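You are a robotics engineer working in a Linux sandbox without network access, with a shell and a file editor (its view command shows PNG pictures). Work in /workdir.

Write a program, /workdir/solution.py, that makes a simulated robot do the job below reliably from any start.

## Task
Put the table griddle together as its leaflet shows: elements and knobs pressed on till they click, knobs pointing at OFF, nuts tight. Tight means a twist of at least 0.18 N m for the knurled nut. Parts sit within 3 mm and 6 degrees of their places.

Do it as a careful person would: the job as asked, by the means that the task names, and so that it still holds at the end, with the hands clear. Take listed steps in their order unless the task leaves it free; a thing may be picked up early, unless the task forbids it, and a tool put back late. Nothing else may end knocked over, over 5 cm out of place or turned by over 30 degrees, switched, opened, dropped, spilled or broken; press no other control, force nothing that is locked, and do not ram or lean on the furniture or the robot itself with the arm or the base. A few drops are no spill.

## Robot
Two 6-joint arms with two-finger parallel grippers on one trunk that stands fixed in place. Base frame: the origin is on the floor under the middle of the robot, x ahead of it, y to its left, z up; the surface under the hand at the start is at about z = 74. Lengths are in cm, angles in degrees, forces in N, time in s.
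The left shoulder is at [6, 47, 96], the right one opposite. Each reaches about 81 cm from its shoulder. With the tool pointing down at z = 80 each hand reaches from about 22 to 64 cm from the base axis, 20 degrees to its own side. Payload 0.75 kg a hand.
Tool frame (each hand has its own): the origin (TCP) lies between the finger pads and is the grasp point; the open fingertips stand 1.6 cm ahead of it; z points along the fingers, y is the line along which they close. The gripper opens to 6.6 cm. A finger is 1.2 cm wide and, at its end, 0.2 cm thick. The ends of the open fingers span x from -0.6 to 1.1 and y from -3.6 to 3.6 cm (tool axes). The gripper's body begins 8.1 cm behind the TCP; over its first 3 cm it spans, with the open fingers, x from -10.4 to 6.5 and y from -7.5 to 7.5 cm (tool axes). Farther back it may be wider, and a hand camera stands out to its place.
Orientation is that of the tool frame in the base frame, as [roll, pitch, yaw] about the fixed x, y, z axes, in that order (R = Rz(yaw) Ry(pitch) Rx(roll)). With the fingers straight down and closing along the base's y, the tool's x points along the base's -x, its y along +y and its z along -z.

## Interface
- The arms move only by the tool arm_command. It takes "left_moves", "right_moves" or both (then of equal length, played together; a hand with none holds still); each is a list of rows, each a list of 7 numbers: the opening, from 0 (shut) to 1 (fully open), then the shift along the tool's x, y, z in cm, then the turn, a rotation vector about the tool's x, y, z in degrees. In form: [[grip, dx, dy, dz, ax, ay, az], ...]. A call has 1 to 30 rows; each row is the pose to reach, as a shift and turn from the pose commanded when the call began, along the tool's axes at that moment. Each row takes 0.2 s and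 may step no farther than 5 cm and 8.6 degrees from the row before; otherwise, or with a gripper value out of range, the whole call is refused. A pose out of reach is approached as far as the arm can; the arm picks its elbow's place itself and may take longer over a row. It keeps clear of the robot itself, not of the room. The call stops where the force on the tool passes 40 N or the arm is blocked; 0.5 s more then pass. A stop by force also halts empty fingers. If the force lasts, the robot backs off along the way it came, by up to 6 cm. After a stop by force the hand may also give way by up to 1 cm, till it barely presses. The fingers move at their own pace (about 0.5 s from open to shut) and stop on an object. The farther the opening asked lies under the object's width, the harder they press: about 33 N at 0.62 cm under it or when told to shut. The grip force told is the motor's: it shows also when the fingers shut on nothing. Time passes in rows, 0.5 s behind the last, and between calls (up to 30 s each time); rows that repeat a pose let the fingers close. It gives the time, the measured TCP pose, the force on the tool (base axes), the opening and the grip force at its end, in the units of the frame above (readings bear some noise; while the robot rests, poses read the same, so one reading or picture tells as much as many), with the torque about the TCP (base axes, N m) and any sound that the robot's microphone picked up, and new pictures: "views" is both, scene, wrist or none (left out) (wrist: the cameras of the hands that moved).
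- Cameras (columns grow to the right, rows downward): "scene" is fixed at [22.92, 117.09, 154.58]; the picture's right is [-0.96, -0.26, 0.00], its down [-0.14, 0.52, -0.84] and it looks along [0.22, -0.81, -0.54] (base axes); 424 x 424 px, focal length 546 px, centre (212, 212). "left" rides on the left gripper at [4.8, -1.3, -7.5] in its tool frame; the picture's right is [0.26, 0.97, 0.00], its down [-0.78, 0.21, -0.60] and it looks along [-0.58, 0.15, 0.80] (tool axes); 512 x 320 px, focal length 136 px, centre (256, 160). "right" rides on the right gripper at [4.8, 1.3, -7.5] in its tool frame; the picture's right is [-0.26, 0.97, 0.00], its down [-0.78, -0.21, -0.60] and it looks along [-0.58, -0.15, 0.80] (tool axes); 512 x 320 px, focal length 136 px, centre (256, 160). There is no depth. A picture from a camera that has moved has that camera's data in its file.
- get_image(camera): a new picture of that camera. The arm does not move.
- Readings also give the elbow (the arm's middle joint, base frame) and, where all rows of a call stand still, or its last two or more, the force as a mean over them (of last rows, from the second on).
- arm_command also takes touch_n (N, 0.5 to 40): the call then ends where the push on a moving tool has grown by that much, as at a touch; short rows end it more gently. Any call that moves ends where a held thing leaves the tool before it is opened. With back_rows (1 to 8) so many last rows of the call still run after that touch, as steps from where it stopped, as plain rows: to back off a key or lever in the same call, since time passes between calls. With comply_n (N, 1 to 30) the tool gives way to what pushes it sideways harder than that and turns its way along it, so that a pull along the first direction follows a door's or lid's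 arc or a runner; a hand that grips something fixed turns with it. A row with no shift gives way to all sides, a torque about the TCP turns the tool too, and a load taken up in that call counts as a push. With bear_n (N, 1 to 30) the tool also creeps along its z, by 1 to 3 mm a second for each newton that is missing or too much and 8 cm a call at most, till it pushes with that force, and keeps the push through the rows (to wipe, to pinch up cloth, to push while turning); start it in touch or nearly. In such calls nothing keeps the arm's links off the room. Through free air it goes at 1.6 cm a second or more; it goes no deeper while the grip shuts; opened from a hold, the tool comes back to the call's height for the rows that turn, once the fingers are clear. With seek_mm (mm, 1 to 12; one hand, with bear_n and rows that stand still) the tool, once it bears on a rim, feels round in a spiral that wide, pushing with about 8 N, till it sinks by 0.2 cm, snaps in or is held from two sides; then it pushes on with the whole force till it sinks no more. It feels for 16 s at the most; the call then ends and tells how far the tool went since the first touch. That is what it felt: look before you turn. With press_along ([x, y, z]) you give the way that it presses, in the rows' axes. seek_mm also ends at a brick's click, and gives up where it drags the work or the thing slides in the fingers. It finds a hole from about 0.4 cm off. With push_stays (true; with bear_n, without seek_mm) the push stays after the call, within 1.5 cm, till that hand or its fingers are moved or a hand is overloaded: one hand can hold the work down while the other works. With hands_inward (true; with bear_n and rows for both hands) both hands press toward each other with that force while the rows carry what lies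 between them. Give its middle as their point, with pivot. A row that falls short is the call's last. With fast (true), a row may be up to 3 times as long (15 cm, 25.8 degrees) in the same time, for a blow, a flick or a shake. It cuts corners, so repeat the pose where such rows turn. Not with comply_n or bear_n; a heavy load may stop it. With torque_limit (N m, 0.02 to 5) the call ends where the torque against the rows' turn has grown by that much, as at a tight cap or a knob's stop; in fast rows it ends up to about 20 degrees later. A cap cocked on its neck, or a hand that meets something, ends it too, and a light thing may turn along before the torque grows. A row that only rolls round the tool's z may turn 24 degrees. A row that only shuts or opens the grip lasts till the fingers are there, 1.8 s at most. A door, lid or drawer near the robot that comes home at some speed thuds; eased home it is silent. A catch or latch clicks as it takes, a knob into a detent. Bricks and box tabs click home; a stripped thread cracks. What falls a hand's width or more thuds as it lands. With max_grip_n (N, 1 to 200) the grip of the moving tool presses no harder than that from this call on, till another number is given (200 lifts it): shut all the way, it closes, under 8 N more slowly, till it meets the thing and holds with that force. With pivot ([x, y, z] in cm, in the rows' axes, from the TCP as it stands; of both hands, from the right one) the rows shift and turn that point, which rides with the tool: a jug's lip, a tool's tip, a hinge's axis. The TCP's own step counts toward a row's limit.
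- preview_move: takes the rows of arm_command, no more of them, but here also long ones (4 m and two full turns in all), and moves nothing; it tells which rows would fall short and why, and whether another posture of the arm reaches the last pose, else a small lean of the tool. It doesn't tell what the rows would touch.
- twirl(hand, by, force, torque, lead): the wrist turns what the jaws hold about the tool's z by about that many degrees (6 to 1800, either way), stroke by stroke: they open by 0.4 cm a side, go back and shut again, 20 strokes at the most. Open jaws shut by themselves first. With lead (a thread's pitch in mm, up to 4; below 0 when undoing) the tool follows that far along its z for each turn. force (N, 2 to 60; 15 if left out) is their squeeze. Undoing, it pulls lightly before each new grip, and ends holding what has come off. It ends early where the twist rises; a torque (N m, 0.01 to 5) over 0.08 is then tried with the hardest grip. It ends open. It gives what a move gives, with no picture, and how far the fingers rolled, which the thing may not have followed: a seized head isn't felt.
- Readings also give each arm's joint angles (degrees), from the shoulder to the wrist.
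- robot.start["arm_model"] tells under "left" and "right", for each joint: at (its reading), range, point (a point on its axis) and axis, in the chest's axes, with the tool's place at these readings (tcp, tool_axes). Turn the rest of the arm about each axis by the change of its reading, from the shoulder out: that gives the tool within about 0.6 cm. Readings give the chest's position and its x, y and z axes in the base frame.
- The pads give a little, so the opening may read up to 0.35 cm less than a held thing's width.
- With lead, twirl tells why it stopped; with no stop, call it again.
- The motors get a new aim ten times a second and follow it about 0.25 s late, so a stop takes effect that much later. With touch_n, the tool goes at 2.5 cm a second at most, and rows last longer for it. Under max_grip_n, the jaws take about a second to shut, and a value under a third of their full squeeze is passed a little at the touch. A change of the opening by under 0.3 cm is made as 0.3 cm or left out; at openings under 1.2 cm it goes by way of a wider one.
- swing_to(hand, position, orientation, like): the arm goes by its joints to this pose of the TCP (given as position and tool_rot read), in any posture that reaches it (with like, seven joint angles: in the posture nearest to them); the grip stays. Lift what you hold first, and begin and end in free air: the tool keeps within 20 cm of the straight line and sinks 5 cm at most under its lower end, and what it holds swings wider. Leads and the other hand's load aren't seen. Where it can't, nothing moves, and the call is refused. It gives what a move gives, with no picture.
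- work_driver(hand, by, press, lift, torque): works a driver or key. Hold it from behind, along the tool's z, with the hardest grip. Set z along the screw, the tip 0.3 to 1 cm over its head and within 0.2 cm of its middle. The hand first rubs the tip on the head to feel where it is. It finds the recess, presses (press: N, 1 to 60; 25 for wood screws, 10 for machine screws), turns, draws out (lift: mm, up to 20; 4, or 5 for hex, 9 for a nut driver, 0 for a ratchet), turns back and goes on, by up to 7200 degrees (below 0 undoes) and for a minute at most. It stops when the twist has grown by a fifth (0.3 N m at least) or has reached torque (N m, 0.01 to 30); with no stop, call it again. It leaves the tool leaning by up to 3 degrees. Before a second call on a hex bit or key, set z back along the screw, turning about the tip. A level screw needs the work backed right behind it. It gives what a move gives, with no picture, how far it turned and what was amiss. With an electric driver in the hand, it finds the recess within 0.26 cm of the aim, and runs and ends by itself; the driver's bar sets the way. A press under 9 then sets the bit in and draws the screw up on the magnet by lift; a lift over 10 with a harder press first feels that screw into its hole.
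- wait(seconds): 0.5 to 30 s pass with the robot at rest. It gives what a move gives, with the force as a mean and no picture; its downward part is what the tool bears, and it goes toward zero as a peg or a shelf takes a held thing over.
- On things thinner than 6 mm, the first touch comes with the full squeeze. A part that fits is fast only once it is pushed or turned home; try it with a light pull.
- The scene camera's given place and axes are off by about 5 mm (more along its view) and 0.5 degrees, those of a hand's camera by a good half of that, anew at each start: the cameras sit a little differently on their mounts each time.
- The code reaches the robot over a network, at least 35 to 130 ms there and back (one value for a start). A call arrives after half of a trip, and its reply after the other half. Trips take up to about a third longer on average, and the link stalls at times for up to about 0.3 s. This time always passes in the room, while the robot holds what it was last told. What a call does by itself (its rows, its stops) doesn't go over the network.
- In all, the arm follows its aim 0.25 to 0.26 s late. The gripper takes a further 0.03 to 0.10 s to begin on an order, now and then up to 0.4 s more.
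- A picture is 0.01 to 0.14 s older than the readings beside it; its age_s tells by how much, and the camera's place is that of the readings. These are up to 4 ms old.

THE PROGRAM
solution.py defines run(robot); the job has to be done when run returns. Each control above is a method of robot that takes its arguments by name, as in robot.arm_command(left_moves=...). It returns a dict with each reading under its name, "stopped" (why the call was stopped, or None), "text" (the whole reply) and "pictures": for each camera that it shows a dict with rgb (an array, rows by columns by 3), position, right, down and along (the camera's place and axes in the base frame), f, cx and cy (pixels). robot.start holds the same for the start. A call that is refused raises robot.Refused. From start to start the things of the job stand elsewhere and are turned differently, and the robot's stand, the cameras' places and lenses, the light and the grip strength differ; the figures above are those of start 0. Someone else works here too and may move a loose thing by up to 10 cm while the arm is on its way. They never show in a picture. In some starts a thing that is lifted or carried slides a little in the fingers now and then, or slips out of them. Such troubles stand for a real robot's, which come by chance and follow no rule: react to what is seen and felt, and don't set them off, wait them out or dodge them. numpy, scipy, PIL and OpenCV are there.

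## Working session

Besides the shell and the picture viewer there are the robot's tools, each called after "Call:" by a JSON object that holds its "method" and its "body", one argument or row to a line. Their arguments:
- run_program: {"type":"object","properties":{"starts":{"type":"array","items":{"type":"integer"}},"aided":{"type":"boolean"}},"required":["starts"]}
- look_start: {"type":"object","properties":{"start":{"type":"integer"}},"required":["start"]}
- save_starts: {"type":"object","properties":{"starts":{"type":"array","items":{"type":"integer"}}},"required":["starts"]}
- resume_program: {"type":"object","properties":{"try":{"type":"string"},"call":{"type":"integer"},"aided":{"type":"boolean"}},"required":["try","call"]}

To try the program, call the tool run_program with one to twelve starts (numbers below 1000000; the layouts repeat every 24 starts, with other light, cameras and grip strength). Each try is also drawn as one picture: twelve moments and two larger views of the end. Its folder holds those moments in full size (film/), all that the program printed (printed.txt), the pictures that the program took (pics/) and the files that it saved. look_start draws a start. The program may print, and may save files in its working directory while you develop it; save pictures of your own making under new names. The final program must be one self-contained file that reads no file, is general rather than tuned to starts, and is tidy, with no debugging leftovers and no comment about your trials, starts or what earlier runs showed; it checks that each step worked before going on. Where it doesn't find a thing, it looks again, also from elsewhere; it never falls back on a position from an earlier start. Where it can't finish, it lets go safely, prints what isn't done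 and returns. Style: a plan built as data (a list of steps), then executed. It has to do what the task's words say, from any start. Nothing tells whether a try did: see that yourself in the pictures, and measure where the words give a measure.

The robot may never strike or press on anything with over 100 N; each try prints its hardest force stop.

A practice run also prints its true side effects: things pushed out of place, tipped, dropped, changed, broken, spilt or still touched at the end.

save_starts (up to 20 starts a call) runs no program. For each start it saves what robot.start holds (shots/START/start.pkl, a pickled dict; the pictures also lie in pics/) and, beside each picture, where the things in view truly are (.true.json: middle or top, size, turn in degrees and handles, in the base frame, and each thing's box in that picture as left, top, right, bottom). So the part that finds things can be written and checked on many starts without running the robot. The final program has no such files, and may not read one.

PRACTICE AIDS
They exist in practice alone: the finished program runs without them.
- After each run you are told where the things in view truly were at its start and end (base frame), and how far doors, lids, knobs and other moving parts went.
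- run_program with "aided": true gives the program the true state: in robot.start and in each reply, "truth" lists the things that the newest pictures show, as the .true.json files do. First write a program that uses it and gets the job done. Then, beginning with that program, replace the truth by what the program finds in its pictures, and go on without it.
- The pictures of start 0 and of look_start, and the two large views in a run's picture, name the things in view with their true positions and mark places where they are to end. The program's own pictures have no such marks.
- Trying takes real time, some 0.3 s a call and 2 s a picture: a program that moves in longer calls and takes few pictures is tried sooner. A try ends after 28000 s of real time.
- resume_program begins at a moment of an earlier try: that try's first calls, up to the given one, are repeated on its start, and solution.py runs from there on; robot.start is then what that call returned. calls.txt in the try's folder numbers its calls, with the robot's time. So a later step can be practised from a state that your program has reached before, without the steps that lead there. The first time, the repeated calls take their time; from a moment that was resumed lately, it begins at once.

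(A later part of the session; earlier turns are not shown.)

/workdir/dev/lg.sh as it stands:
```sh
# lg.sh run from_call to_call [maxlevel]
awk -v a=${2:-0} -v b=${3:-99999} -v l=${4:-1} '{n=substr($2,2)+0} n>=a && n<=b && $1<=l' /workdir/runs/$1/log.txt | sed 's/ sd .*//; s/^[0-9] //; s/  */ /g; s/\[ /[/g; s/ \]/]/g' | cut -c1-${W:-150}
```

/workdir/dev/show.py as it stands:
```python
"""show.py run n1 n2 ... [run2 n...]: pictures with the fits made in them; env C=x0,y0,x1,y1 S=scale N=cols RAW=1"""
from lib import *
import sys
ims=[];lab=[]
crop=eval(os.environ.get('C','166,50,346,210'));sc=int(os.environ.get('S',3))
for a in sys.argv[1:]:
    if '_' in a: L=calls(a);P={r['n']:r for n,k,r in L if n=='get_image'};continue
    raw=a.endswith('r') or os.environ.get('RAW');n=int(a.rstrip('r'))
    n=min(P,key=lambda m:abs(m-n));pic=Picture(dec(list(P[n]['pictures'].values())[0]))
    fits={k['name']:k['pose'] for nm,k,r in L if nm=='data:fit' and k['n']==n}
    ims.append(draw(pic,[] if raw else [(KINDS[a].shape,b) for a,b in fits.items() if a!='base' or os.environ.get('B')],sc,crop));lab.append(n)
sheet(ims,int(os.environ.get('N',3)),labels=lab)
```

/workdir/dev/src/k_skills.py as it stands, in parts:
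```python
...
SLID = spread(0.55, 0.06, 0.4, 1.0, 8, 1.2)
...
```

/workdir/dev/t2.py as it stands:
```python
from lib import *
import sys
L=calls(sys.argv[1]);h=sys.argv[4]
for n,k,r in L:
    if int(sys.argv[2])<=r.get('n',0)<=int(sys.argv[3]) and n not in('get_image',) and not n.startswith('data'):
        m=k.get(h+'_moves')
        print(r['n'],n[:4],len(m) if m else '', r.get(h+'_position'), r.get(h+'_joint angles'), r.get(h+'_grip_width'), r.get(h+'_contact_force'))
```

Call:
{"method": "run_program", "body": {
  "starts": [53,54,55,56]
}}

```text
start 53: the program ran to its end; ended at 2045 s after 1102 calls; force stops 0; side effects: tg pin block was pushed out of place; picture: runs/031_start53/film.png
truly, at the start (base frame, cm): griddle base middle [49.7, -10.2, 77.5], turned -90.0 degrees; long splash guard middle [40.6, -46.3, 77.7], turned -1.0 degrees; grease cup middle [34.9, -27.1, 75.4], turned -83.0 degrees; ceramic rest middle [62.2, -37.5, 74.6], turned -158.0 degrees; ribbed plate middle [33.8, 17.0, 75.3], turned -91.0 degrees; lock pin middle [41.6, -37.1, 75.5], turned -62.0 degrees; side handle middle [33.0, 26.7, 74.7], turned -89.0 degrees; short splash guard middle [32.9, -49.3, 77.7], turned -1.0 degrees; ceramic rest middle [71.0, -45.1, 74.6], turned 46.0 degrees; flat plate middle [49.7, 19.1, 75.3], turned -82.0 degrees; lock pin middle [33.4, -8.3, 75.5], turned 40.0 degrees; side handle middle [68.5, 18.8, 74.7], turned 0.0 degrees; short splash guard middle [48.3, -49.6, 77.7], turned -1.0 degrees; heating element middle [32.2, -37.5, 74.7], turned 10.0 degrees; knurled nut middle [43.4, 29.5, 74.6], turned -87.0 degrees; heating element middle [50.0, -34.5, 74.7], turned -91.0 degrees
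truly, at the end (base frame, cm): griddle base middle [48.4, -10.0, 77.5], turned -88.0 degrees; long splash guard middle [57.6, -9.7, 81.5], turned 92.0 degrees; grease cup middle [41.6, -20.2, 79.8], turned -88.0 degrees; ribbed plate middle [50.1, -3.7, 80.5], turned -88.0 degrees; lock pin middle [56.1, -16.0, 79.7], turned -43.0 degrees; side handle middle [49.9, 6.1, 79.1], turned -88.0 degrees; short splash guard middle [49.9, 3.4, 81.5], turned -178.0 degrees; flat plate middle [50.6, -16.3, 80.5], turned -88.0 degrees; lock pin middle [55.6, -3.4, 79.7], turned 71.0 degrees; side handle middle [50.9, -26.0, 79.1], turned -88.0 degrees; control knob middle [40.5, -0.8, 81.2], turned -87.0 degrees; control knob middle [40.7, -6.6, 81.2], turned -88.0 degrees; control knob middle [40.9, -12.4, 81.2], turned -88.0 degrees; bun top middle [31.6, -58.6, 75.6], turned 90.0 degrees; guard rack middle [40.5, -47.9, 75.1], turned -91.0 degrees; bun top middle [39.9, -58.6, 75.6], turned 140.0 degrees
Trying again: the arm stopped (stopped in row 8 (right hand): the held thing left the tool; the commanded pose is now the measured one)
Trying again: the arm stopped (stopped in row 4 (right hand): the held thing left the tool; the commanded pose is now the measured one)
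Trying again: something lies under the pin block
Trying again: the lock pin is not seen where it should be
Trying again: the lock pin is not seen where it should be
Trying again: the flat plate does not sit right
Trying again: the flat plate does not sit right
Trying again: the lock pin is not seen where it should be
Trying again: the arm stopped (stopped in row 4 (left hand): the held thing left the tool; the commanded pose is now the measured one)
Trying again: the arm stopped (stopped in row 2 (left hand): the held thing left the tool; the commanded pose is now the measured one)
Trying again: the arm stopped (stopped in row 4 (left hand): the held thing left the tool; the commanded pose is now the measured one)
Trying again: the arm stopped (stopped in row 4 (right hand): the held thing left the tool; the commanded pose is now the measured one)
Trying again: the arm stopped (stopped in row 4 (left hand): the held thing left the tool; the commanded pose is now the measured one)
Trying again: the arm stopped (stopped in row 2 (right hand): the held thing left the tool; the commanded pose is now the measured one)
Stopped, because the arm stopped (stopped in row 1 (left hand): the held thing left the tool; the commanded pose is now the measured one). Not done: push the base back; put the pin block back

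start 54: the program ran to its end; ended at 1797 s after 964 calls; force stops 0; side effects: none; picture: runs/031_start54/film.png
truly, at the start (base frame, cm): griddle base middle [51.9, -1.6, 77.5], turned -94.0 degrees; long splash guard middle [50.9, -35.7, 77.7], turned -4.0 degrees; grease cup middle [30.6, -37.3, 75.4], turned 72.0 degrees; ceramic rest middle [57.4, -24.1, 74.6], turned 161.0 degrees; ribbed plate middle [32.7, 26.4, 75.3], turned -96.0 degrees; lock pin middle [36.0, -7.6, 75.5], turned 25.0 degrees; side handle middle [30.7, 40.0, 74.7], turned -49.0 degrees; short splash guard middle [43.0, -38.3, 77.7], turned -4.0 degrees; ceramic rest middle [58.1, -28.7, 74.6], turned 2.0 degrees; flat plate middle [50.4, 27.9, 75.3], turned -88.0 degrees; lock pin middle [36.7, -3.7, 75.5], turned -14.0 degrees; side handle middle [49.7, 39.3, 74.7], turned -102.0 degrees; short splash guard middle [58.4, -39.5, 77.7], turned -4.0 degrees; heating element middle [30.6, -20.7, 74.7], turned -137.0 degrees; knurled nut middle [72.3, 28.3, 74.6], turned -13.0 degrees; heating element middle [45.8, -26.6, 74.7], turned -90.0 degrees
truly, at the end (base frame, cm): griddle base middle [51.4, -1.4, 77.5], turned -95.0 degrees; long splash guard middle [60.6, -2.1, 81.5], turned 85.0 degrees; grease cup middle [43.5, -10.7, 79.8], turned 85.0 degrees; ribbed plate middle [53.8, 4.7, 80.5], turned -95.0 degrees; lock pin middle [58.3, -8.2, 79.7], turned 22.0 degrees; short splash guard middle [54.4, 11.7, 81.5], turned -4.0 degrees; flat plate middle [52.8, -7.8, 80.5], turned -95.0 degrees; lock pin middle [59.3, 4.3, 79.7], turned -85.0 degrees; side handle middle [52.1, -17.5, 79.1], turned -94.0 degrees; short splash guard middle [52.3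, -14.8, 81.5], turned -5.0 degrees; knurled nut middle [52.1, -17.5, 80.4], turned -118.0 degrees; control knob middle [44.2, 2.9, 81.2], turned -93.0 degrees; control knob middle [44.6, 8.7, 81.2], turned -95.0 degrees; control knob middle [43.7, -2.9, 81.2], turned -94.0 degrees; bun top middle [31.5, -48.6, 75.6], turned 90.0 degrees; bun base middle [31.5, -57.0, 75.2], turned 90.0 degrees
Trying again: the flat plate does not sit right
Trying again: the arm stopped (stopped in row 4 (left hand): the held thing left the tool; the commanded pose is now the measured one)

start 55: the program ran to its end; ended at 2026 s after 1051 calls; force stops 4, the hardest at 40 N; side effects: tg pin block was pushed out of place; picture: runs/031_start55/film.png
truly, at the start (base frame, cm): griddle base middle [54.6, 4.8, 77.5], turned -90.0 degrees; long splash guard middle [52.2, -31.3, 77.7], turned 1.0 degrees; grease cup middle [37.6, -10.7, 75.4], turned -47.0 degrees; ceramic rest middle [68.4, -23.9, 74.6], turned -74.0 degrees; ribbed plate middle [35.3, 30.7, 75.3], turned -89.0 degrees; lock pin middle [68.3, -13.6, 75.5], turned -13.0 degrees; side handle middle [36.4, 41.7, 74.7], turned -77.0 degrees; short splash guard middle [44.5, -34.6, 77.7], turned 1.0 degrees; ceramic rest middle [61.4, -20.4, 74.6], turned -15.0 degrees; flat plate middle [52.6, 31.2, 75.3], turned -83.0 degrees; lock pin middle [40.7, -4.0, 75.5], turned 151.0 degrees; side handle middle [51.1, 44.6, 74.7], turned -142.0 degrees; short splash guard middle [59.9, -34.4, 77.7], turned 1.0 degrees; heating element middle [39.0, -22.7, 74.7], turned -85.0 degrees; knurled nut middle [62.8, 45.4, 74.6], turned 126.0 degrees; heating element middle [50.5, -21.4, 74.7], turned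 -90.0 degrees
truly, at the end (base frame, cm): griddle base middle [47.2, -0.3, 77.5], turned -93.0 degrees; long splash guard middle [56.5, -0.9, 81.5], turned 87.0 degrees; grease cup middle [39.6, -9.9, 79.8], turned -93.0 degrees; ribbed plate middle [49.5, 5.9, 80.5], turned -93.0 degrees; lock pin middle [54.4, -7.1, 79.7], turned 96.0 degrees; side handle middle [50.0, 15.6, 79.1], turned -92.0 degrees; short splash guard middle [49.8, 13.1, 81.5], turned 177.0 degrees; flat plate middle [48.9, -6.9, 80.5], turned -93.0 degrees; lock pin middle [55.0, 5.5, 79.7], turned -84.0 degrees; side handle middle [48.4, -16.5, 79.1], turned 87.0 degrees; short splash guard middle [48.5, -13.8, 81.5], turned -3.0 degrees; knurled nut middle [50.0, 15.6, 80.4], turned 44.0 degrees; control knob middle [39.9, 3.7, 81.2], turned -93.0 degrees; control knob middle [40.1, 9.5, 81.2], turned -93.0 degrees; control knob middle [39.6, -2.0, 81.2], turned -92.0 degrees; bun top middle [36.5, -43.6, 75.6], turned 90.0 degrees
Trying again: the grease cup sticks above its seat
Trying again: the arm stopped (stopped in row 4 (right hand): the force on the tool passed its limit at 40 N (the readings are from after the stop); the commanded pose is now the measured one)
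Trying again: the arm stopped (stopped in row 4 (right hand): the force on the tool passed its limit at 40 N (the readings are from after the stop); the commanded pose is now the measured one)
Trying again: the arm stopped (stopped in row 4 (right hand): the force on the tool passed its limit at 40 N (the readings are from after the stop); the commanded pose is now the measured one)
Trying again: the arm stopped (stopped in row 4 (right hand): the force on the tool passed its limit at 40 N (the readings are from after the stop); the commanded pose is now the measured one)
Stopped, because the arm stopped (stopped in row 2 (right hand): the held thing left the tool; the commanded pose is now the measured one). Not done: push the base back; put the pin block back

start 56: the program ran to its end; ended at 1828 s after 964 calls; force stops 0; side effects: tg pin block was pushed out of place; picture: runs/031_start56/film.png
truly, at the start (base frame, cm): griddle base middle [56.9, -6.4, 77.5], turned -98.0 degrees; long splash guard middle [52.6, -41.2, 77.7], turned 1.0 degrees; grease cup middle [35.5, -21.7, 75.4], turned -104.0 degrees; ceramic rest middle [75.1, -39.2, 74.6], turned -40.0 degrees; ribbed plate middle [39.2, 21.9, 75.3], turned -99.0 degrees; lock pin middle [36.0, -6.6, 75.5], turned -161.0 degrees; side handle middle [35.7, 34.6, 74.7], turned -103.0 degrees; short splash guard middle [45.0, -44.6, 77.7], turned 1.0 degrees; ceramic rest middle [67.8, -32.9, 74.6], turned 19.0 degrees; flat plate middle [55.2, 21.1, 75.3], turned -99.0 degrees; lock pin middle [41.4, -20.4, 75.5], turned -35.0 degrees; side handle middle [52.8, 34.7, 74.7], turned -80.0 degrees; short splash guard middle [60.3, -44.2, 77.7], turned 1.0 degrees; heating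 element middle [38.0, -31.7, 74.7], turned 85.0 degrees; knurled nut middle [66.2, 23.2, 74.6], turned 63.0 degrees; heating element middle [51.7, -32.3, 74.7], turned -79.0 degrees
truly, at the end (base frame, cm): griddle base middle [56.0, -6.4, 77.5], turned -99.0 degrees; long splash guard middle [65.1, -7.8, 81.5], turned 81.0 degrees; ribbed plate middle [58.9, -0.4, 80.5], turned -99.0 degrees; lock pin middle [62.4, -13.8, 79.7], turned -133.0 degrees; side handle middle [60.4, 9.1, 79.1], turned -98.0 degrees; short splash guard middle [59.9, 6.5, 81.5], turned 171.0 degrees; flat plate middle [57.0, -12.9, 80.5], turned -99.0 degrees; lock pin middle [64.3, -1.3, 79.7], turned -53.0 degrees; side handle middle [55.6, -22.4, 79.1], turned 81.0 degrees; short splash guard middle [55.9, -19.9, 81.5], turned -9.0 degrees; knurled nut middle [60.4, 9.1, 80.4], turned -91.0 degrees; knurled nut middle [55.6, -22.5, 80.4], turned -115.0 degrees; control knob middle [49.1, -1.6, 81.2], turned -99.0 degrees; control knob middle [49.9, 4.2, 81.2], turned -99.0 degrees; bun top middle [36.5, -53.6, 75.6], turned 90.0 degrees; bun base middle [36.5, -62.0, 75.2], turned 90.0 degrees
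Trying again: the flat plate does not sit right
Trying again: the arm stopped (stopped in row 4 (left hand): the held thing left the tool; the commanded pose is now the measured one)
Trying again: the arm stopped (stopped in row 4 (right hand): the held thing left the tool; the commanded pose is now the measured one)
Stopped, because the arm stopped (stopped in row 3 (left hand): the held thing left the tool; the commanded pose is now the measured one). Not done: push the base back; put the pin block back
```

```bash
cd /workdir/dev; cat > tr.sh <<'E'
# tr.sh runprefix : troubles
for d in ../runs/$1*; do echo "--- $d"; grep "TROUBLE\|STOPPED\|all done\|FOUND\|SLID True\|${2:-XXX}" $d/log.txt | sed 's/  */ /g; s/\[ /[/g; s/^[0-9] //; s/the arm stopped (stopped in//; s/; the commanded.*//' | cut -c1-${W:-150}; done
E
sh tr.sh 031 'False$\|base moved'
```

```text
--- ../runs/031_start53
[129 229s] TROUBLE  row 8 (right hand): the held thing left the tool
[138 242s] FOUND heating element [37.11 -32.13 74.04] 0.03
[148 265s] TROUBLE  row 4 (right hand): the held thing left the tool
[157 279s] FOUND heating element [37.39 -31.29 74.03] 0.02
[274 472s] TROUBLE something lies under the pin block
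[278 477s] SLID True 0.39 0.8 2.24 [-0.16 -0. 0.08 -0.12 20.49 0.16]
[278 477s] TROUBLE the lock pin is not seen where it should be
[282 484s] TROUBLE the lock pin is not seen where it should be
[299 507s] FOUND lock pin [44.57 -33.94 74.01] 0.01
[303 516s] FOUND pin block [54.25 -34.58 74.05] 0.01
[422 706s] base moved [34.63 -9.11 74.08] -89.92
[442 740s] CHECK ribbed plate seated 0.59 astray 0.63 share 0.46 [-0.09 -0.04 0.27] [-1.73 -1.29 -0.64] False
[444 743s] CHECK ribbed plate seated 0.74 astray 0.66 share 0.47 [-0.05 0.12 0.18] [-2.42 -0.58 0.17] False
[465 780s] CHECK flat plate seated 0.62 astray 0.75 share 0.13 [-0.18 -0.38 0.22] [0.69 0.14 0.14] False
[467 783s] CHECK flat plate seated 0.58 astray 0.76 share 0.14 [-0.31 -0.11 0.2 ] [-0.35 -1.44 0.16] False
[469 786s] CHECK flat plate seated 0.76 astray 0.76 share 0.31 [-0.24 -0.06 0.3 ] [-1.28 -1.58 -0.4 ] False
[471 792s] CHECK flat plate seated 0.76 astray 0.68 share 0.25 [-0.28 0.02 0.24] [-1.07 -1.23 -0.43] False
[471 792s] TROUBLE the flat plate does not sit right
[497 835s] CHECK flat plate seated 0.57 astray 0.65 share 0.43 [0.12 -0.22 0.4 ] [5.87 0.94 1.01] False
[499 838s] CHECK flat plate seated 0.69 astray 0.8 share 0.41 [-0.04 0.39 0.44] [3.01 -0.29 0.24] False
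[501 841s] CHECK flat plate seated 0.71 astray 0.8 share 0.46 [0.03 0.38 0.34] [2.56 -0.9 -0.03] False
[503 847s] CHECK flat plate seated 0.77 astray 0.76 share 0.44 [0. 0.35 0.27] [2.42 -0.5 -0.22] False
[503 847s] TROUBLE the flat plate does not sit right
[552 929s] TROUBLE the lock pin is not seen where it should be
[556 936s] FOUND lock pin [47.24 -33.31 74.78] 89.97
[1010 1849s] TROUBLE  row 4 (left hand): the held thing left the tool
[1016 1861s] base moved [36.88 -9.03 74.03] -89.03
[1026 1883s] TROUBLE  row 2 (left hand): the held thing left the tool
[1032 1895s] base moved [37.65 -9.08 74.1 ] -88.6
[1042 1918s] TROUBLE  row 4 (left hand): the held thing left the tool
[1048 1931s] base moved [39.64 -9.27 74.01] -88.7
[1058 1954s] TROUBLE  row 4 (right hand): the held thing left the tool
[1064 1966s] base moved [41.89 -9.41 73.79] -87.14
[1074 1989s] TROUBLE  row 4 (left hand): the held thing left the tool
[1080 2001s] base moved [44.17 -9.67 73.91] -87.1
[1093 2029s] TROUBLE  row 2 (right hand): the held thing left the tool
[1094 2030s] STOPPED  row 1 (left hand): the held thing left the tool
--- ../runs/031_start54
[237 382s] base moved [39.17 -4.54 74.12] -60.13
[360 610s] CHECK ribbed plate seated 0.58 astray 0.6 share 0.3 [-0.07 -0.18 -0.5 ] [5.98 0.89 0.38] False
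[380 644s] CHECK flat plate seated 0.52 astray 0.63 share 0.23 [0.12 -0.35 0.18] [5.45 0.55 1.5 ] False
[382 647s] CHECK flat plate seated 0.49 astray 0.69 share 0.36 [0.12 0.11 0.17] [3.15 0.41 1.37] False
[384 650s] CHECK flat plate seated 0.57 astray 0.71 share 0.4 [0.03 0.13 0.33] [2.6 0.94 0.66] False
[386 656s] CHECK flat plate seated 0.64 astray 0.77 share 0.41 [-0.08 0.08 0.35] [2.53 0.35 0.48] False
[386 656s] TROUBLE the flat plate does not sit right
[414 708s] CHECK flat plate seated 0.73 astray 0.78 share 0.24 [0.07 -0.34 0.15] [1.59 -0.41 -0.25] False
[429 733s] SLID True 0.58 0.68 1.27 [0.17 -0.03 -0.25 0.71 -5.6 -0.13]
[546 944s] CHECK side handle seated 0.72 astray 0.67 share 0.63 [0.02 0.02 0.18] [2.75 -2.65 1.74] False
[822 1539s] CHECK grease cup seated 0.71 astray 0.72 share 0.75 [-0.11 0.1 0.28] [-4.29 -3.64 1.06] False
[902 1683s] base moved [41.5 -2.11 74.08] -73.36
[918 1715s] TROUBLE  row 4 (left hand): the held thing left the tool
[924 1725s] base moved [47.71 -2.16 73.85] -90.31
[942 1762s] base moved [51.22 -1.52 73.93] -95.24
[963 1792s] == all done, cpu 118.38
--- ../runs/031_start55
[225 376s] base moved [41.66 -0.02 74.02] -80.28
[254 427s] SLID True 0.55 0.78 1.6 [-0.43 -0.04 0.38 0.17 2.58 0.79]
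[398 666s] base moved [39.06 -6.03 74.04] -90.13
[421 712s] CHECK ribbed plate seated 0.68 astray 0.75 share 0.35 [-0.1 -0.39 0.2 ] [1.81 0.02 0.07] False
[445 757s] CHECK flat plate seated 0.7 astray 0.67 share 0.21 [0.03 -0.46 0.07] [2.35 1.48 2.06] False
[500 868s] CHECK lock pin seated 0.56 astray 0.65 share 0.64 [-0.19 0.07 0.13] [-1.85 -9.06 1.34] False
[532 928s] CHECK side handle seated 0.71 astray 0.71 share 0.37 [0.18 0.05 -0.05] [0.57 -5.23 0.46] False
[585 1021s] CHECK side handle seated 0.75 astray 0.67 share 0.85 [0.17 -0.04 0.14] [-0.81 9.33 0.12] False
[870 1677s] TROUBLE the grease cup sticks above its seat
[875 1689s] SLID True 0.48 0.83 1.78 [-0.41 0.01 -0.22 -0.12 7.22 -0.14]
[890 1708s] FOUND grease cup [70.01 20.74 73.86] 0.06
[903 1735s] SLID True 0.69 0.87 1.09 [-0.3 0.05 0.28 -0.18 -0.65 -1.03]
[912 1752s] CHECK grease cup seated 0.78 astray 0.81 share 1.0 [-0.05 -0.07 0.04] [-2.52 5.48 -1.47] False
[992 1907s] TROUBLE  row 4 (right hand): the force on the tool passed its limit at 40 N (the readings are from after the stop)
[998 1918s] base moved [41.51 -4.38 74.02] -91.5
[1009 1942s] TROUBLE  row 4 (right hand): the force on the tool passed its limit at 40 N (the readings are from after the stop)
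[1015 1953s] base moved [43.63 -3.15 74.02] -92.27
[1025 1975s] TROUBLE  row 4 (right hand): the force on the tool passed its limit at 40 N (the readings are from after the stop)
[1031 1986s] base moved [45.02 -2.27 74. ] -93.34
[1042 2010s] TROUBLE  row 4 (right hand): the force on the tool passed its limit at 40 N (the readings are from after the stop)
[1043 2011s] STOPPED  row 2 (right hand): the held thing left the tool
--- ../runs/031_start56
[256 421s] base moved [39.35 -7.53 74.05] -90.72
[278 463s] CHECK ceramic rest seated 0.8 astray 0.81 share 0.83 [-0.11 -0.03 -0.22] [-0.43 4.47 -0.43] False
[382 647s] CHECK ribbed plate seated 0.7 astray 0.73 share 0.29 [-0.12 0.08 0.33] [1.62 0.55 -0.02] False
[403 686s] CHECK flat plate seated 0.67 astray 0.73 share 0.25 [0.02 -0.1 0.29] [-1.84 0.57 0.03] False
[405 689s] CHECK flat plate seated 0.72 astray 0.82 share 0.19 [-0.1 -0.37 0.15] [2.35 0.48 0.39] False
[407 692s] CHECK flat plate seated 0.73 astray 0.77 share 0.37 [-0.01 -0.38 0.27] [1.99 0.61 0.68] False
[409 698s] CHECK flat plate seated 0.69 astray 0.69 share 0.26 [-0.15 -0.34 0.34] [1.86 0.9 1.01] False
[409 698s] TROUBLE the flat plate does not sit right
[435 744s] CHECK flat plate seated 0.58 astray 0.67 share 0.24 [0.1 -0.19 0.33] [4.57 0.83 0.61] False
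[754 1378s] SLID True 0.65 0.79 2.3 [-0.93 -0.03 -0.14 0.1 2.9 0.34]
[918 1732s] TROUBLE  row 4 (left hand): the held thing left the tool
[924 1744s] base moved [46.73 -6.72 74.16] -94.65
[934 1767s] TROUBLE  row 4 (right hand): the held thing left the tool
[940 1779s] base moved [48.4 -6.48 74.14] -95.81
[956 1812s] STOPPED  row 3 (left hand): the held thing left the tool
```

```bash
cd /workdir/dev; W=200 sh lg.sh 031_start53 1003 1027 2 | grep -v "measure\|hold"; python t2.py 031_start53 1006 1013 left;  W=200 sh lg.sh 031_start55 985 1010 2 | grep -v "measure\|hold"; python t2.py 031_start55 988 995 right; W=200 sh lg.sh 031_start56 905 935 2 | grep -v "measure\|hold"; python t2.py 031_start56 910 920 left; python t2.py 030_start49 995 1009 left
```

```text
[1009 1847s] slide 12 [0.2 0.46 -0.53 9.03 -5.74 -16.5 14.9 0.] [0.64 -0.18 -0.28 8.89 4.02 -22.8 -14.7 16.4]
[1016 1861s] base moved [36.88 -9.03 74.03] -89.03
[1025 1882s] slide 10 [0.34 0.58 -0.45 9.06 -5.78 -14.5 12. 1.4] [0.23 -0.74 -0.28 8.87 4.19 -18.1 -9.4 8.2]
1006 arm_  [24.3, 5.82, 79.45] [65.3, 37.5, 0.0, 86.8, 1.8, 63.5, 18.6] 3.0 [-0.9, 2.3, 1.5]
1007 arm_  [24.3, 5.82, 79.43] [65.3, 37.6, 0.0, 86.8, 1.9, 63.5, 18.6] 3.0 [-0.9, 2.2, 1.2]
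1008 arm_ 6 [24.72, 5.42, 79.27] [65.0, 38.7, 0.0, 84.9, 1.9, 64.4, 18.2] 3.0 [-2.0, 5.7, 1.4]
1009 arm_ 4 [25.78, 4.86, 79.79] [64.1, 38.9, 0.0, 83.2, 2.0, 64.6, 16.8] 3.08 [-16.5, 14.9, 0.0]
1010 arm_ 4 [27.42, 4.91, 79.88] [62.3, 39.8, 0.0, 81.3, 1.9, 65.3, 16.3] 2.92 [-1.2, 3.4, 2.4]
1011 arm_ 3 [27.4, 4.91, 79.89] [62.3, 39.8, 0.0, 81.3, 1.9, 65.4, 16.3] 2.88 [-0.8, 3.5, -0.1]
1012 arm_ 2 [27.42, 4.87, 79.89] [62.3, 39.8, 0.0, 81.3, 1.9, 65.3, 16.3] 4.08 [-0.3, -0.5, 0.6]
1013 arm_ 8 [27.38, 4.98, 84.46] [62.3, 35.7, 0.0, 79.3, 1.8, 72.0, 16.4] 4.08 [-0.6, 0.4, -3.3]
[990 1903s] slide 14 [0.07 0.38 -0.19 7.51 -0.07 -9.6 0.5 2.2] [0.12 -0.08 -0.31 7.51 10. -20.4 -22.9 8.6]
[991 1905s] slide 13 [-0.15 0.46 -0.35 7.83 0.3 -7.1 -1.6 0.5] [0.07 -0.2 -0.39 7.51 10.17 -20.9 -24.7 6.5]
[998 1918s] base moved [41.51 -4.38 74.02] -91.5
[1007 1938s] slide 12 [0.34 0.57 -0.03 7.34 -0.03 -8.6 0.2 3.9] [0.16 -0.33 -0.58 7.71 9.91 -20.1 -20.9 8.9]
[1008 1940s] slide 11 [-0.2 0.27 -0.14 8.28 0.5 -10.2 2.9 -2.5] [-0.06 -0.64 -0.5 7.68 9.8 -17.1 -17.4 3.6]
988 arm_ 20 [28.75, -19.89, 79.33] [48.8, 19.5, 0.0, 120.5, 3.2, 38.7, 5.3] 2.99 [0.3, -0.9, 2.6]
989 arm_ 6 [29.21, -19.45, 79.27] [48.8, 20.5, 0.0, 118.9, 3.2, 39.5, 5.3] 2.99 [-2.9, -2.7, 1.9]
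990 arm_ 4 [30.2, -18.64, 79.6] [48.4, 21.3, 0.0, 116.7, 3.3, 40.0, 5.3] 3.15 [-20.4, -22.9, 8.6]
991 arm_ 4 [31.35, -17.78, 79.69] [47.9, 22.7, 0.0, 113.6, 3.3, 41.1, 5.0] 3.11 [-20.9, -24.7, 6.5]
992 arm_ 4 [32.13, -17.12, 79.72] [47.6, 24.2, 0.0, 110.8, 3.5, 43.0, 4.8] 3.13 [1.9, 1.1, 3.1]
993 arm_ 3 [32.12, -17.13, 79.72] [47.7, 24.2, 0.0, 110.8, 3.4, 42.9, 4.9] 3.11 [1.3, 2.3, 2.4]
994 arm_ 2 [32.07, -17.11, 79.74] [47.7, 24.2, 0.0, 110.9, 3.7, 42.9, 4.6] 4.32 [1.5, 3.2, -0.5]
995 arm_ 8 [31.67, -17.37, 84.52] [47.6, 17.6, 0.0, 110.1, 3.7, 50.5, 4.7] 4.32 [0.6, 0.1, -2.2]
[913 1723s] slide 14 [0.29 0.76 -0.58 8.91 -3.94 -14.4 10.1 1.5] [0.18 -0.57 -0.36 8.9 6.52 -13.8 -11.9 -2.8]
[914 1725s] slide 13 [0.14 0.61 -0.69 9.59 -3.74 -17.2 13. 2.4] [-0.06 -0.73 -0.55 9.06 6.66 -18. -13.4 4.1]
[915 1727s] slide 12 [-0.01 0.69 -0.77 10.01 -3.8 -16.6 10.2 3.2] [0.14 -0.7 -0.54 8.78 6.5 -21.2 -14.3 5.8]
[916 1729s] slide 11 [-0.52 0.53 -0.75 10.17 -3.8 -16.6 11. 2.] [-0.44 -0.91 -0.65 8.84 6.49 -13.6 -7.8 0.1]
[917 1730s] slide 10 [0.52 0.65 -0.73 9.42 -4.11 -19.9 16.4 7.1] [0.4 -0.83 -0.56 7.87 6.11 -21.1 -13.8 7.3]
[924 1744s] base moved [46.73 -6.72 74.16] -94.65
[933 1766s] slide 8 [-0.42 0.35 -0.72 8.56 -4.12 -14.6 10.6 -1.1] [-0.1 -0.61 -0.44 9.33 6.08 -17.8 -11.5 -1.8]
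910 arm_  [29.46, 6.88, 79.31] [60.1, 32.3, 0.0, 97.1, -1.4, 44.2, 15.7] 3.0 [-0.7, 0.9, 1.6]
911 arm_  [29.46, 6.9, 79.23] [60.1, 32.3, 0.0, 97.1, -1.5, 44.2, 15.7] 3.0 [0.3, 1.5, 1.2]
912 arm_ 6 [29.86, 6.47, 79.09] [59.9, 33.5, 0.0, 95.3, -1.4, 45.1, 15.3] 3.0 [-2.8, 4.2, 0.9]
913 arm_ 4 [30.94, 5.91, 79.69] [59.0, 33.6, 0.0, 93.8, -1.0, 45.0, 11.8] 3.1 [-14.4, 10.1, 1.5]
914 arm_ 4 [32.48, 6.25, 79.8] [57.2, 34.1, 0.0, 92.6, -0.7, 45.2, 10.7] 2.83 [-17.2, 13.0, 2.4]
915 arm_ 4 [34.02, 6.34, 79.88] [55.5, 35.3, 0.0, 90.2, -0.1, 46.5, 7.3] 3.27 [-16.6, 10.2, 3.2]
916 arm_ 4 [35.91, 6.69, 79.87] [53.5, 36.2, 0.0, 88.5, -0.2, 46.8, 6.5] 3.1 [-16.6, 11.0, 2.0]
917 arm_ 4 [36.27, 6.72, 79.84] [53.0, 37.1, 0.0, 86.8, 0.3, 48.6, 4.3] 3.17 [-19.9, 16.4, 7.1]
918 arm_ 4 [38.81, 7.01, 79.91] [50.6, 38.7, 0.0, 83.6, 0.0, 49.2, 2.0] 3.1 [0.5, 0.3, 2.9]
919 arm_ 3 [38.79, 7.03, 79.89] [50.6, 38.7, 0.0, 83.6, 0.0, 49.2, 2.0] 3.05 [0.4, -1.5, 0.9]
920 arm_ 2 [38.79, 7.04, 79.88] [50.6, 38.7, 0.0, 83.7, 0.0, 49.2, 2.0] 4.25 [-0.1, 0.5, 0.8]
995 arm_  [26.95, 8.16, 78.84] [62.3, 31.7, 0.0, 99.0, -1.8, 47.7, 39.7] 2.97 [0.3, 0.8, 1.8]
996 arm_ 6 [27.58, 7.75, 78.74] [61.8, 32.7, 0.0, 97.3, -1.8, 48.2, 38.6] 2.97 [-2.4, 5.3, 0.7]
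997 arm_ 4 [28.28, 8.08, 78.89] [60.7, 32.6, 0.0, 97.2, -1.5, 48.4, 36.4] 2.86 [-12.0, -1.3, 3.4]
998 arm_ 4 [29.32, 8.36, 79.23] [59.3, 32.5, 0.0, 96.7, -1.3, 48.8, 33.4] 2.83 [-16.7, 2.4, 4.8]
999 arm_ 4 [29.36, 8.38, 79.24] [59.2, 32.5, 0.0, 96.7, -1.1, 48.8, 33.2] 2.83 [-18.8, 0.9, 4.6]
1000 arm_ 4 [31.53, 9.56, 79.27] [56.2, 32.6, 0.0, 96.2, -1.4, 49.0, 28.4] 2.86 [-14.8, -0.4, -0.1]
1001 arm_ 4 [31.9, 9.76, 79.24] [55.7, 32.8, 0.0, 95.9, -1.5, 49.4, 27.3] 2.88 [-24.2, 4.6, 7.0]
1002 arm_ 4 [33.67, 10.57, 79.25] [53.2, 33.4, 0.0, 94.9, -1.3, 49.7, 22.6] 2.88 [-23.7, 1.8, 6.3]
1003 arm_ 4 [35.59, 11.31, 79.27] [50.9, 34.1, 0.0, 93.4, -1.6, 50.2, 18.6] 2.94 [-23.0, 5.0, 4.8]
1004 arm_ 4 [36.85, 11.78, 79.27] [49.5, 34.7, 0.0, 92.2, -2.0, 50.7, 15.8] 2.94 [-22.2, 3.4, 2.3]
1005 arm_ 4 [38.11, 12.24, 79.28] [47.9, 35.4, 0.0, 91.0, -2.1, 51.0, 12.8] 2.94 [-21.9, 2.8, 3.4]
1006 arm_ 4 [39.39, 12.73, 79.41] [46.4, 36.1, 0.0, 89.4, -2.0, 52.0, 9.6] 2.91 [-23.8, 2.9, 6.9]
1007 arm_ 4 [40.91, 13.22, 79.54] [44.7, 37.0, 0.0, 87.2, -2.1, 53.0, 6.2] 3.0 [-22.7, 0.5, 6.4]
1008 arm_ 4 [42.66, 13.81, 79.61] [42.8, 38.2, 0.0, 84.9, -1.9, 53.9, 3.1] 3.08 [-18.4, -1.2, 3.7]
1009 arm_ 4 [43.53, 14.07, 79.67] [42.0, 39.1, 0.0, 83.0, -2.1, 55.2, 0.5] 3.05 [-22.2, -1.3, 7.0]
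```

```bash
cd /workdir/dev; W=170 sh lg.sh 031_start54 363 416 2 | grep -v "measure base\|CHECK\|choose"; echo; W=170 sh lg.sh 031_start53 445 525 1 | grep -v "CHECK\|choose";  echo; W=170 sh lg.sh 031_start56 385 437 1 | grep -v "CHECK\|choose"
```

```text
[364 616s] measure flat plate q 0.6 share 0.79 surprise 0.33 [-0. 0.02 0. 0.04 0.01 -0.41]
[366 620s] gripped 0.66 of 0.6 [-0.03 -0.01 -0.11 -0.04 0.14 -0.05]
[368 622s] measure flat plate q 0.62 share 0.57 surprise 2.66 [0.18 0.05 -0.04 -0.39 0.38 0.15]
[370 629s] measure flat plate q 0.57 share 0.57 surprise 2.02 [0.15 -0.06 -0.02 -0.49 0.34 -0.01]
[372 632s] measure flat plate q 0.67 share 0.58 surprise 2.27 [0. -0.12 -0.02 -0.29 -0.02 -0.35]
[373 635s] peck 0 offset [0. 0.] at [-0.01 0.06 0.09 0.39 -0.34 -0.32] sunk 0.51 of 0.42
[375 639s] sink 3 [-0.02 0.05 0.04 0.13 -0.27 -0.02] drop 0 [-5.1 7.6 8.5]
[386 656s] TROUBLE the flat plate does not sit right
[391 668s] measure flat plate q 0.77 share 0.78 surprise 0.68 [0.08 -0.03 0.04 -2.02 1.49 -0.7]
[391 668s] measure flat plate q 0.74 share 0.63 surprise 3.42 [0.1 0.01 -0.1 2.65 -0.53 1.48]
[391 668s] pick flat plate right [44.31 -9.01 79.72] lean 0.0 skew 0 [46. 33.79 87.7 2.58 54.89 -76.96]
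[393 671s] measure flat plate q 0.74 share 0.53 surprise 0.95 [0.06 0.03 -0.06 0.09 -0.3 -0.59]
[395 673s] measure flat plate q 0.73 share 0.59 surprise 1.25 [-0.01 -0.14 0.03 -0.18 -0.25 -0.18]
[397 678s] gripped 0.66 of 0.6 [-0.15 -0.03 -0.13 0.14 -0.26 -0.11]
[399 679s] measure flat plate q 0.83 share 0.56 surprise 1.54 [0.03 -0.03 -0.14 -0.35 -0.52 -0.39]
[401 682s] measure flat plate q 0.85 share 0.54 surprise 1.5 [0.02 -0.03 -0.14 -0.45 -0.57 -0.39]
[403 685s] measure flat plate q 0.83 share 0.56 surprise 1.53 [0.02 -0.03 -0.14 -0.44 -0.5 -0.35]
[404 688s] peck 0 offset [0. 0.] at [0.06 -0.08 0.29 -0.01 0.03 0.22] sunk 0.31 of 0.42
[405 692s] peck 1 offset [-0.05 0.05] at [0.11 -0.09 0.3 -0.03 -0.12 -0.18] sunk 0.3 of 0.4
[406 695s] peck 2 offset [0.01 -0.1] at [0.11 -0.19 0.3 -0.09 -0.04 -0.17] sunk 0.3 of 0.38
[407 698s] peck 3 offset [0.08 0.1] at [0.08 0.13 -0.02 0.17 0.12 -0.17] sunk 0.62 of 0.36
[409 702s] sink 3 [0.07 0.14 -0.05 -0.19 0.13 0.03] drop 0 [-1.4 -2.1 12.3]
[416 712s] == step 10 cpu 86.32
[416 712s] pick lock pin left [43.36 18.43 74.] lean 6.0 skew 0 [-36.95 35.26 95.41 -0.31 43.97 7.6]

[450 753s] gripped 0.65 of 0.6 [0.05 -0.03 0.02 -0.01 0.18 0.04]
[457 767s] peck 0 offset [0. 0.] at [0.11 -0.08 0.19 -0.06 -0.36 -0.35] sunk 0.41 of 0.42
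[458 771s] peck 1 offset [-0.05 0.05] at [-0.19 -0.07 0. -0.25 0.08 -0.28] sunk 0.6 of 0.4
[460 775s] sink 3 [-0.12 -0.09 -0.18 -0.25 0.27 0.31] drop 0 [-1.8 3.5 3.8]
[471 792s] TROUBLE the flat plate does not sit right
[476 804s] pick flat plate right [36.81 -15.31 79.41] lean 0.0 skew 0 [53.29 23.47 106.7 -2.69 49.15 -40.02]
[483 815s] gripped 0.65 of 0.6 [0.01 0.01 0.02 -0.1 -0.15 0.06]
[490 825s] peck 0 offset [0. 0.] at [0.07 -0.14 -0.01 -0.45 0.22 0.03] sunk 0.61 of 0.42
[492 829s] sink 3 [0.17 0.07 -0.04 -0.05 0.23 0.02] drop 0 [-3.3 -4.1 13.6]
[503 847s] TROUBLE the flat plate does not sit right
[507 854s] pick flat plate right [37.26 -15.39 79.64] lean 12.0 skew 0 [57.93 29.22 97.78 -13.87 62.18 -28.55]
[513 863s] gripped 0.65 of 0.6 [-0.18 0.12 -0.11 0.13 -0.43 -0.28]
[520 874s] peck 0 offset [0. 0.] at [0.1 -0.01 -0.05 0.08 0.04 -0.26] sunk 0.65 of 0.42
[522 878s] sink 3 [0.14 0.08 -0.07 -0.11 0.12 0.33] drop 0 [-2.1 -1.9 12.6]

[388 657s] gripped 0.65 of 0.6 [0.03 -0.08 -0.05 -0.02 -0.04 -0.16]
[395 672s] peck 0 offset [0. 0.] at [-0.04 -0.16 0.45 -0.58 0.53 0.58] sunk 0.15 of 0.42
[396 676s] peck 1 offset [-0.05 0.05] at [-0.08 0. -0.05 -0.09 -0.06 0.03] sunk 0.65 of 0.4
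[398 680s] sink 3 [-0.02 -0.1 -0.09 -0.39 0.28 0.32] drop 0 [-3.8 4.3 2.7]
[409 698s] TROUBLE the flat plate does not sit right
[414 710s] pick flat plate right [41.43 -14.1 79.43] lean 0.0 skew 0 [47.17 29.41 95.64 1.74 55.21 -39.59]
[420 720s] gripped 0.65 of 0.6 [0.04 0.06 -0.04 0.04 0.09 -0.04]
[427 731s] peck 0 offset [0. 0.] at [0.03 -0.06 0.32 0.06 -0.03 -0.31] sunk 0.28 of 0.42
[428 734s] peck 1 offset [-0.05 0.05] at [0.02 0.03 0.07 0.06 -0.03 -0.2] sunk 0.53 of 0.4
[430 739s] sink 3 [0.06 0.1 0.05 0.16 0.07 0.1] drop 0 [-5.3 -6. 11.8]
[437 747s] == step 10 cpu 84.99
[437 747s] pick lock pin right [30.22 -27.16 74.] lean 12.0 skew 0 [32.4 15.48 134.61 25.01 25.26 -74.49]
```

```bash
cd /workdir/dev; C=96,0,416,200 S=2 N=2 python show.py 031_start54 384r 031_start53 501r 469r 031_start56 407r
```

```text
(no output)
```

View /workdir/v/a.png

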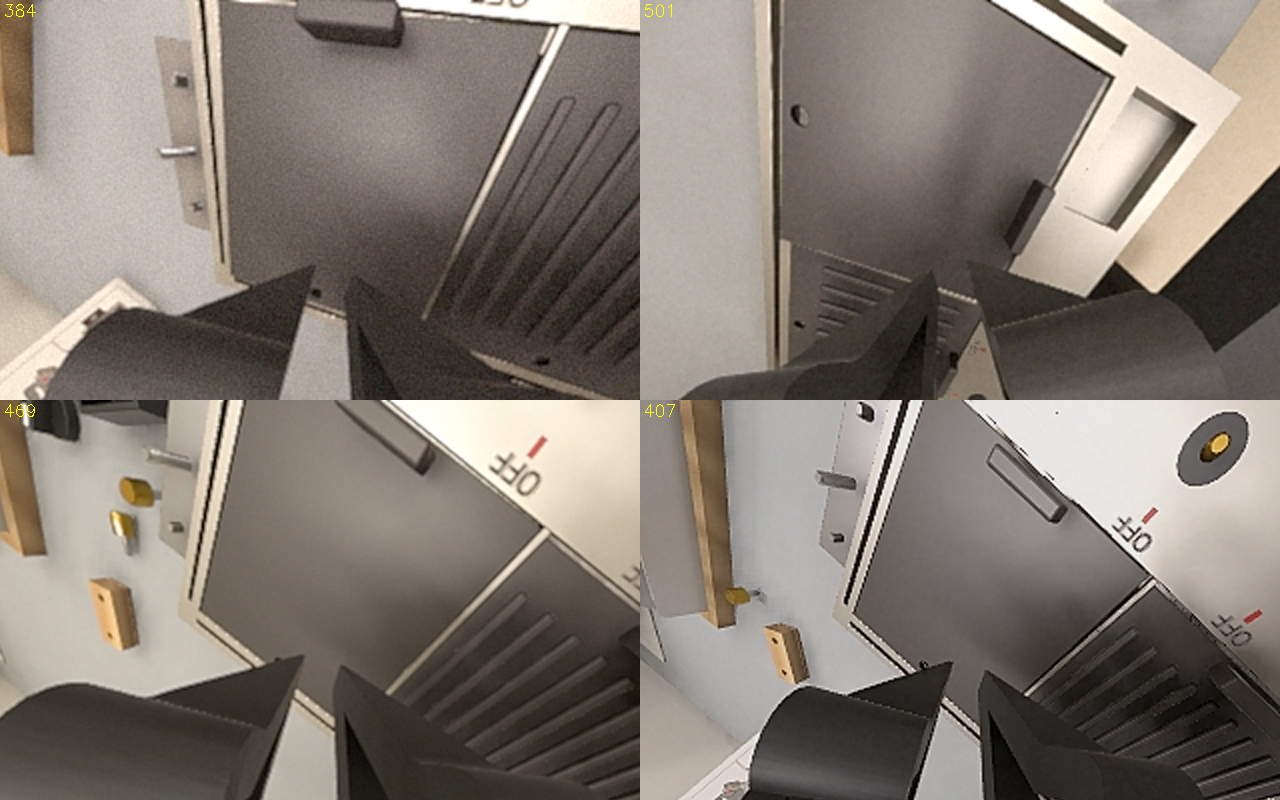

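```bash
cd /workdir/dev; W=170 sh lg.sh 031_start55 845 914 2 | grep -v "measure base\|choose\|candid"; echo; W=170 sh lg.sh 031_start53 262 304 1 | grep -v "choose"; W=170 sh lg.sh 031_start53 120 149 1 | grep -v "choose"; grep "lock pin" ../runs/031_start53/log.txt | grep "pick\|set down" | cut -c1-80
```

```text
[845 1611s] peck 3 offset [0.08 0.1] at [0. -0. 1.17 -0.67 0.08 0.18] sunk 0.23 of 0.56
[846 1614s] peck 4 offset [-0.14 -0.03] at [-0.05 -0.05 1.18 -0.87 0.08 0.37] sunk 0.22 of 0.54
[848 1617s] measure grease cup q 0.83 share 0.42 surprise 1.02 [0.04 0.02 0.04 -0.33 0.28 0.24]
[849 1620s] peck 5 offset [0.14 -0.09] at [0.06 -0.19 1.2 -0.88 0.35 0.35] sunk 0.2 of 0.52
[850 1624s] peck 6 offset [-0.05 0.17] at [-0.13 0.15 1.21 -0.95 0.49 0.31] sunk 0.19 of 0.5
[851 1627s] peck 7 offset [-0.09 -0.17] at [-0.15 -0.08 1.17 -0.59 0.43 0.28] sunk 0.23 of 0.48
[852 1630s] peck 8 offset [0.19 0.07] at [0.18 0.07 1.19 -0.66 0.13 0.25] sunk 0.21 of 0.46
[853 1634s] peck 9 offset [-0.2 0.08] at [-0.15 0.02 1.19 -0.69 0.14 0.54] sunk 0.21 of 0.44
[855 1636s] measure grease cup q 0.83 share 0.64 surprise 1.35 [0.04 -0.01 0.06 -0.64 0.41 -0.27]
[856 1640s] peck 10 offset [0.1 -0.21] at [0.16 -0.17 1.1 -0.69 -0.06 0.11] sunk 0.3 of 0.42
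[857 1644s] peck 11 offset [0.07 0.23] at [0.07 0.36 1.08 -0.27 0.09 -0.12] sunk 0.32 of 0.4
[858 1647s] peck 12 offset [-0.22 -0.13] at [-0.21 -0.15 1.08 -0.8 0.08 0.17] sunk 0.32 of 0.38
[859 1650s] peck 13 offset [0.25 -0.06] at [0.19 0.04 1.08 -0.49 0.09 -0.02] sunk 0.32 of 0.36
[860 1654s] peck 14 offset [-0.16 0.22] at [-0.09 0.15 1.08 -0.59 0.02 0.34] sunk 0.32 of 0.34
[862 1656s] measure grease cup q 0.83 share 0.64 surprise 1.36 [0.03 -0.01 0.06 -0.65 0.47 -0.26]
[863 1660s] peck 15 offset [-0.04 -0.28] at [-0.09 -0.31 1.09 -0.69 0.06 0.27] sunk 0.31 of 0.32
[864 1663s] peck 16 offset [0.22 0.19] at [0.26 0.22 1.09 -0.54 0.12 -0.18] sunk 0.31 of 0.3
[866 1668s] sink 3 [0.34 -0.34 0.69 -1.71 -0.36 0.41] drop 0 [1.1 -1.7 11.5]
[868 1673s] sink 3.5 [0.13 -0.25 0.58 -1.6 0.01 0.08] drop 0 [2.2 -4.1 11.1]
[870 1677s] sink 5 [0.15 -0.14 0.5 -1.61 0.37 0.24] drop 0 [1.3 -2.9 12.2]
[870 1677s] TROUBLE the grease cup sticks above its seat
[872 1680s] set down grease cup [69.87 20.77 73.85] -42.35
[875 1689s] SLID True 0.48 0.83 1.78 [-0.41 0.01 -0.22 -0.12 7.22 -0.14]
[875 1689s] measure grease cup q 0.83 share 0.64 surprise 1.78 [-0.47 0. 0.36 0.27 12.61 -0.28]
[881 1696s] landed [0.08 -0. 0.29]
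[886 1701s] measure grease cup q 0.78 share 1.0 surprise 0.75 [0.09 0.03 0.01 -0.49 0.24 0.23]
[890 1708s] FOUND grease cup [70.01 20.74 73.86] 0.06
[890 1708s] pick grease cup left [70.01 20.74 74.] lean 36.0 skew 0 [-17.22 63.03 48.19 -23.01 38.88 -143.81]
[892 1714s] measure grease cup q 0.75 share 1.0 surprise 0.35 [-0.01 0.04 0.06 -0.02 0.02 -0.66]
[894 1716s] measure grease cup q 0.78 share 1.0 surprise 0.43 [-0.02 -0.03 0.04 -0.01 0.03 -0.09]
[896 1721s] gripped 3.28 of 3.4 [0.09 -0.25 0.02 0.05 0.21 -0.06]
[898 1723s] measure grease cup q 0.85 share 0.74 surprise 0.85 [0.08 0.01 -0.03 0.22 -0.54 0.02]
[901 1732s] measure grease cup q 0.87 share 0.58 surprise 4.04 [-0.01 0.03 -0.32 0.26 1.67 -0.44]
[903 1735s] SLID True 0.69 0.87 1.09 [-0.3 0.05 0.28 -0.18 -0.65 -1.03]
[903 1735s] measure grease cup q 0.87 share 0.74 surprise 1.09 [0.11 -0.02 -0.43 -0.3 -0.87 0.2]
[904 1738s] peck 0 offset [0. 0.] at [-0.11 -0.28 1.29 -0.55 -0.01 0.36] sunk 0.11 of 0.62
[905 1742s] peck 1 offset [-0.05 0.05] at [-0.12 0.05 0.65 -0.14 0.07 0.21] sunk 0.75 of 0.6
[907 1746s] sink 3 [-0.06 -0.07 -0.11 -0.14 0.07 0.2] drop 0 [-2.2 4.3 2.8]
[912 1752s] CHECK grease cup seated 0.78 astray 0.81 share 1.0 [-0.05 -0.07 0.04] [-2.52 5.48 -1.47] False
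[914 1758s] CHECK grease cup seated 0.76 astray 0.8 share 0.65 [0.14 -0.02 -0.22] [-0.09 -0.04 0.25] True
[914 1758s] == step 20 cpu 112.57
[914 1758s] pick knob right [31.4 -30.89 74.] lean 6.0 skew 0 [30.83 20.43 126.89 5.37 37.18 14.32]

[267 461s] gripped 2.67 of 2.76 [-0.12 -0.04 -0.19 0.05 -0.24 0.27]
[269 463s] set down pin block [48.2 -34.4 74.] -78.36
[274 472s] landed [0.52 0.02 0.9]
[274 472s] TROUBLE something lies under the pin block
[276 475s] set down pin block [48.2 -38. 74.] -90.26
[278 477s] SLID True 0.39 0.8 2.24 [-0.16 -0. 0.08 -0.12 20.49 0.16]
[278 477s] TROUBLE the lock pin is not seen where it should be
[280 480s] set down pin block [50.6 -35.6 74.] -23.75
[282 484s] TROUBLE the lock pin is not seen where it should be
[284 487s] set down pin block [54.2 -34.4 74.] -76.33
[290 495s] landed [0.05 -0.09 0.16]
[299 507s] FOUND lock pin [44.57 -33.94 74.01] 0.01
[303 516s] FOUND pin block [54.25 -34.58 74.05] 0.01
[303 516s] clear [('knob', 6.2)]
[303 516s] pick knob right [28.93 -8.27 74.] lean 6.0 skew 0 [58.16 37.96 92.32 3.79 52.65 55.49]
[126 224s] gripped 3.5 of 3.6 [0.08 -0.13 -0.14 0.36 0.07 0.03]
[129 229s] SAID arm_command stopped in row 8 (right hand): the held thing left the tool; the commanded pose is now the measured one []
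[129 229s] TROUBLE the arm stopped (stopped in row 8 (right hand): the held thing left the tool; the commanded pose is now the measured one)
[138 242s] FOUND heating element [37.11 -32.13 74.04] 0.03
[138 242s] pick heating element right [37.11 -32.13 74.] lean 18.0 skew 0 [17.97 22.11 129.47 36.87 25.08 -99.95]
[145 261s] gripped 3.5 of 3.6 [0.03 0.07 -0.03 0.17 -0.02 -0.14]
[148 265s] SAID arm_command stopped in row 4 (right hand): the held thing left the tool; the commanded pose is now the measured one []
[148 265s] TROUBLE the arm stopped (stopped in row 4 (right hand): the held thing left the tool; the commanded pose is now the measured one)
0 [367 612s] pick lock pin right [33.83 -8.3  74.  ] lean 0.0 skew 0 [55.82 39.5
0 [375 624s] set down lock pin [ 41.  -30.8  74. ] 10.7
0 [527 883s] pick lock pin right [ 41.  -30.9  74. ] lean 6.0 skew 0 [ 25.89  24
0 [548 922s] pick lock pin right [ 44.57 -33.94  74.  ] lean 0.0 skew 0 [ 20.23 
0 [556 936s] pick lock pin right [ 47.24 -33.31  74.78] lean 90.0 skew 0 [ 19.97
0 [564 949s] set down lock pin [ 43.39 -18.31  80.58] 170.61
0 [575 962s] pick lock pin right [ 43.33 -18.55  80.58] lean 54.0 skew 0 [ 55.19
```

```bash
cd /workdir/dev; W=170 sh lg.sh 031_start55 828 843 2 | grep -v "measure base\|choose\|candid"; cat rec.py | sed -n 1,200p | grep -n "def logfit" -A14; C=196,60,336,180 S=4 N=3 python show.py 031_start55 837 841 855 837r 841r 855r
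```

```text
[829 1573s] measure grease cup q 0.78 share 1.0 surprise 1.0 [0.01 -0.02 -0.18 -0.18 0.02 -0.09]
[831 1575s] measure grease cup q 0.72 share 1.0 surprise 1.47 [0. 0.03 -0.15 -0.05 0.26 0.27]
[834 1583s] gripped 3.28 of 3.4 [-0.04 0.09 -0.14 0.12 0.29 0.31]
[836 1585s] measure grease cup q 0.81 share 0.63 surprise 1.0 [0.05 0. 0.05 -0.43 -0. -0.08]
[839 1594s] measure grease cup q 0.75 share 0.63 surprise 1.29 [0.06 -0.01 0.05 -0.72 -0.17 -0.03]
[841 1597s] measure grease cup q 0.82 share 0.64 surprise 1.09 [0.07 0.01 0.06 -0.4 -0.48 -0.06]
[842 1600s] peck 0 offset [0. 0.] at [-0.05 -0.35 1.21 -0.89 0.16 0.21] sunk 0.19 of 0.62
[843 1604s] peck 1 offset [-0.05 0.05] at [-0.09 -0.11 1.18 -0.68 0.16 0.11] sunk 0.22 of 0.6
44:def logfit(self,picture,thing,doubt,fit):
45-    note(2, "measure", thing.name, "q", fit.quality, "share", fit.share, "surprise", fit.surprise, to_twist(inverse(thing.pose) @ picture.pose @ fit.pose), "sd", np.sqrt(np.diag(fit.covariance)))
46-    keep("fit", n=picture.n, name=thing.name, pose=fit.pose, q=fit.quality, expected=inverse(picture.pose) @ thing.pose, doubt=doubt, cam=picture.pose, hand=picture.hand, mount=[a.known.mount for a in self.arms], width=[a.width for a in self.arms], others=[(t.name, t.pose) for t in self.world.things if t is not thing])
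```

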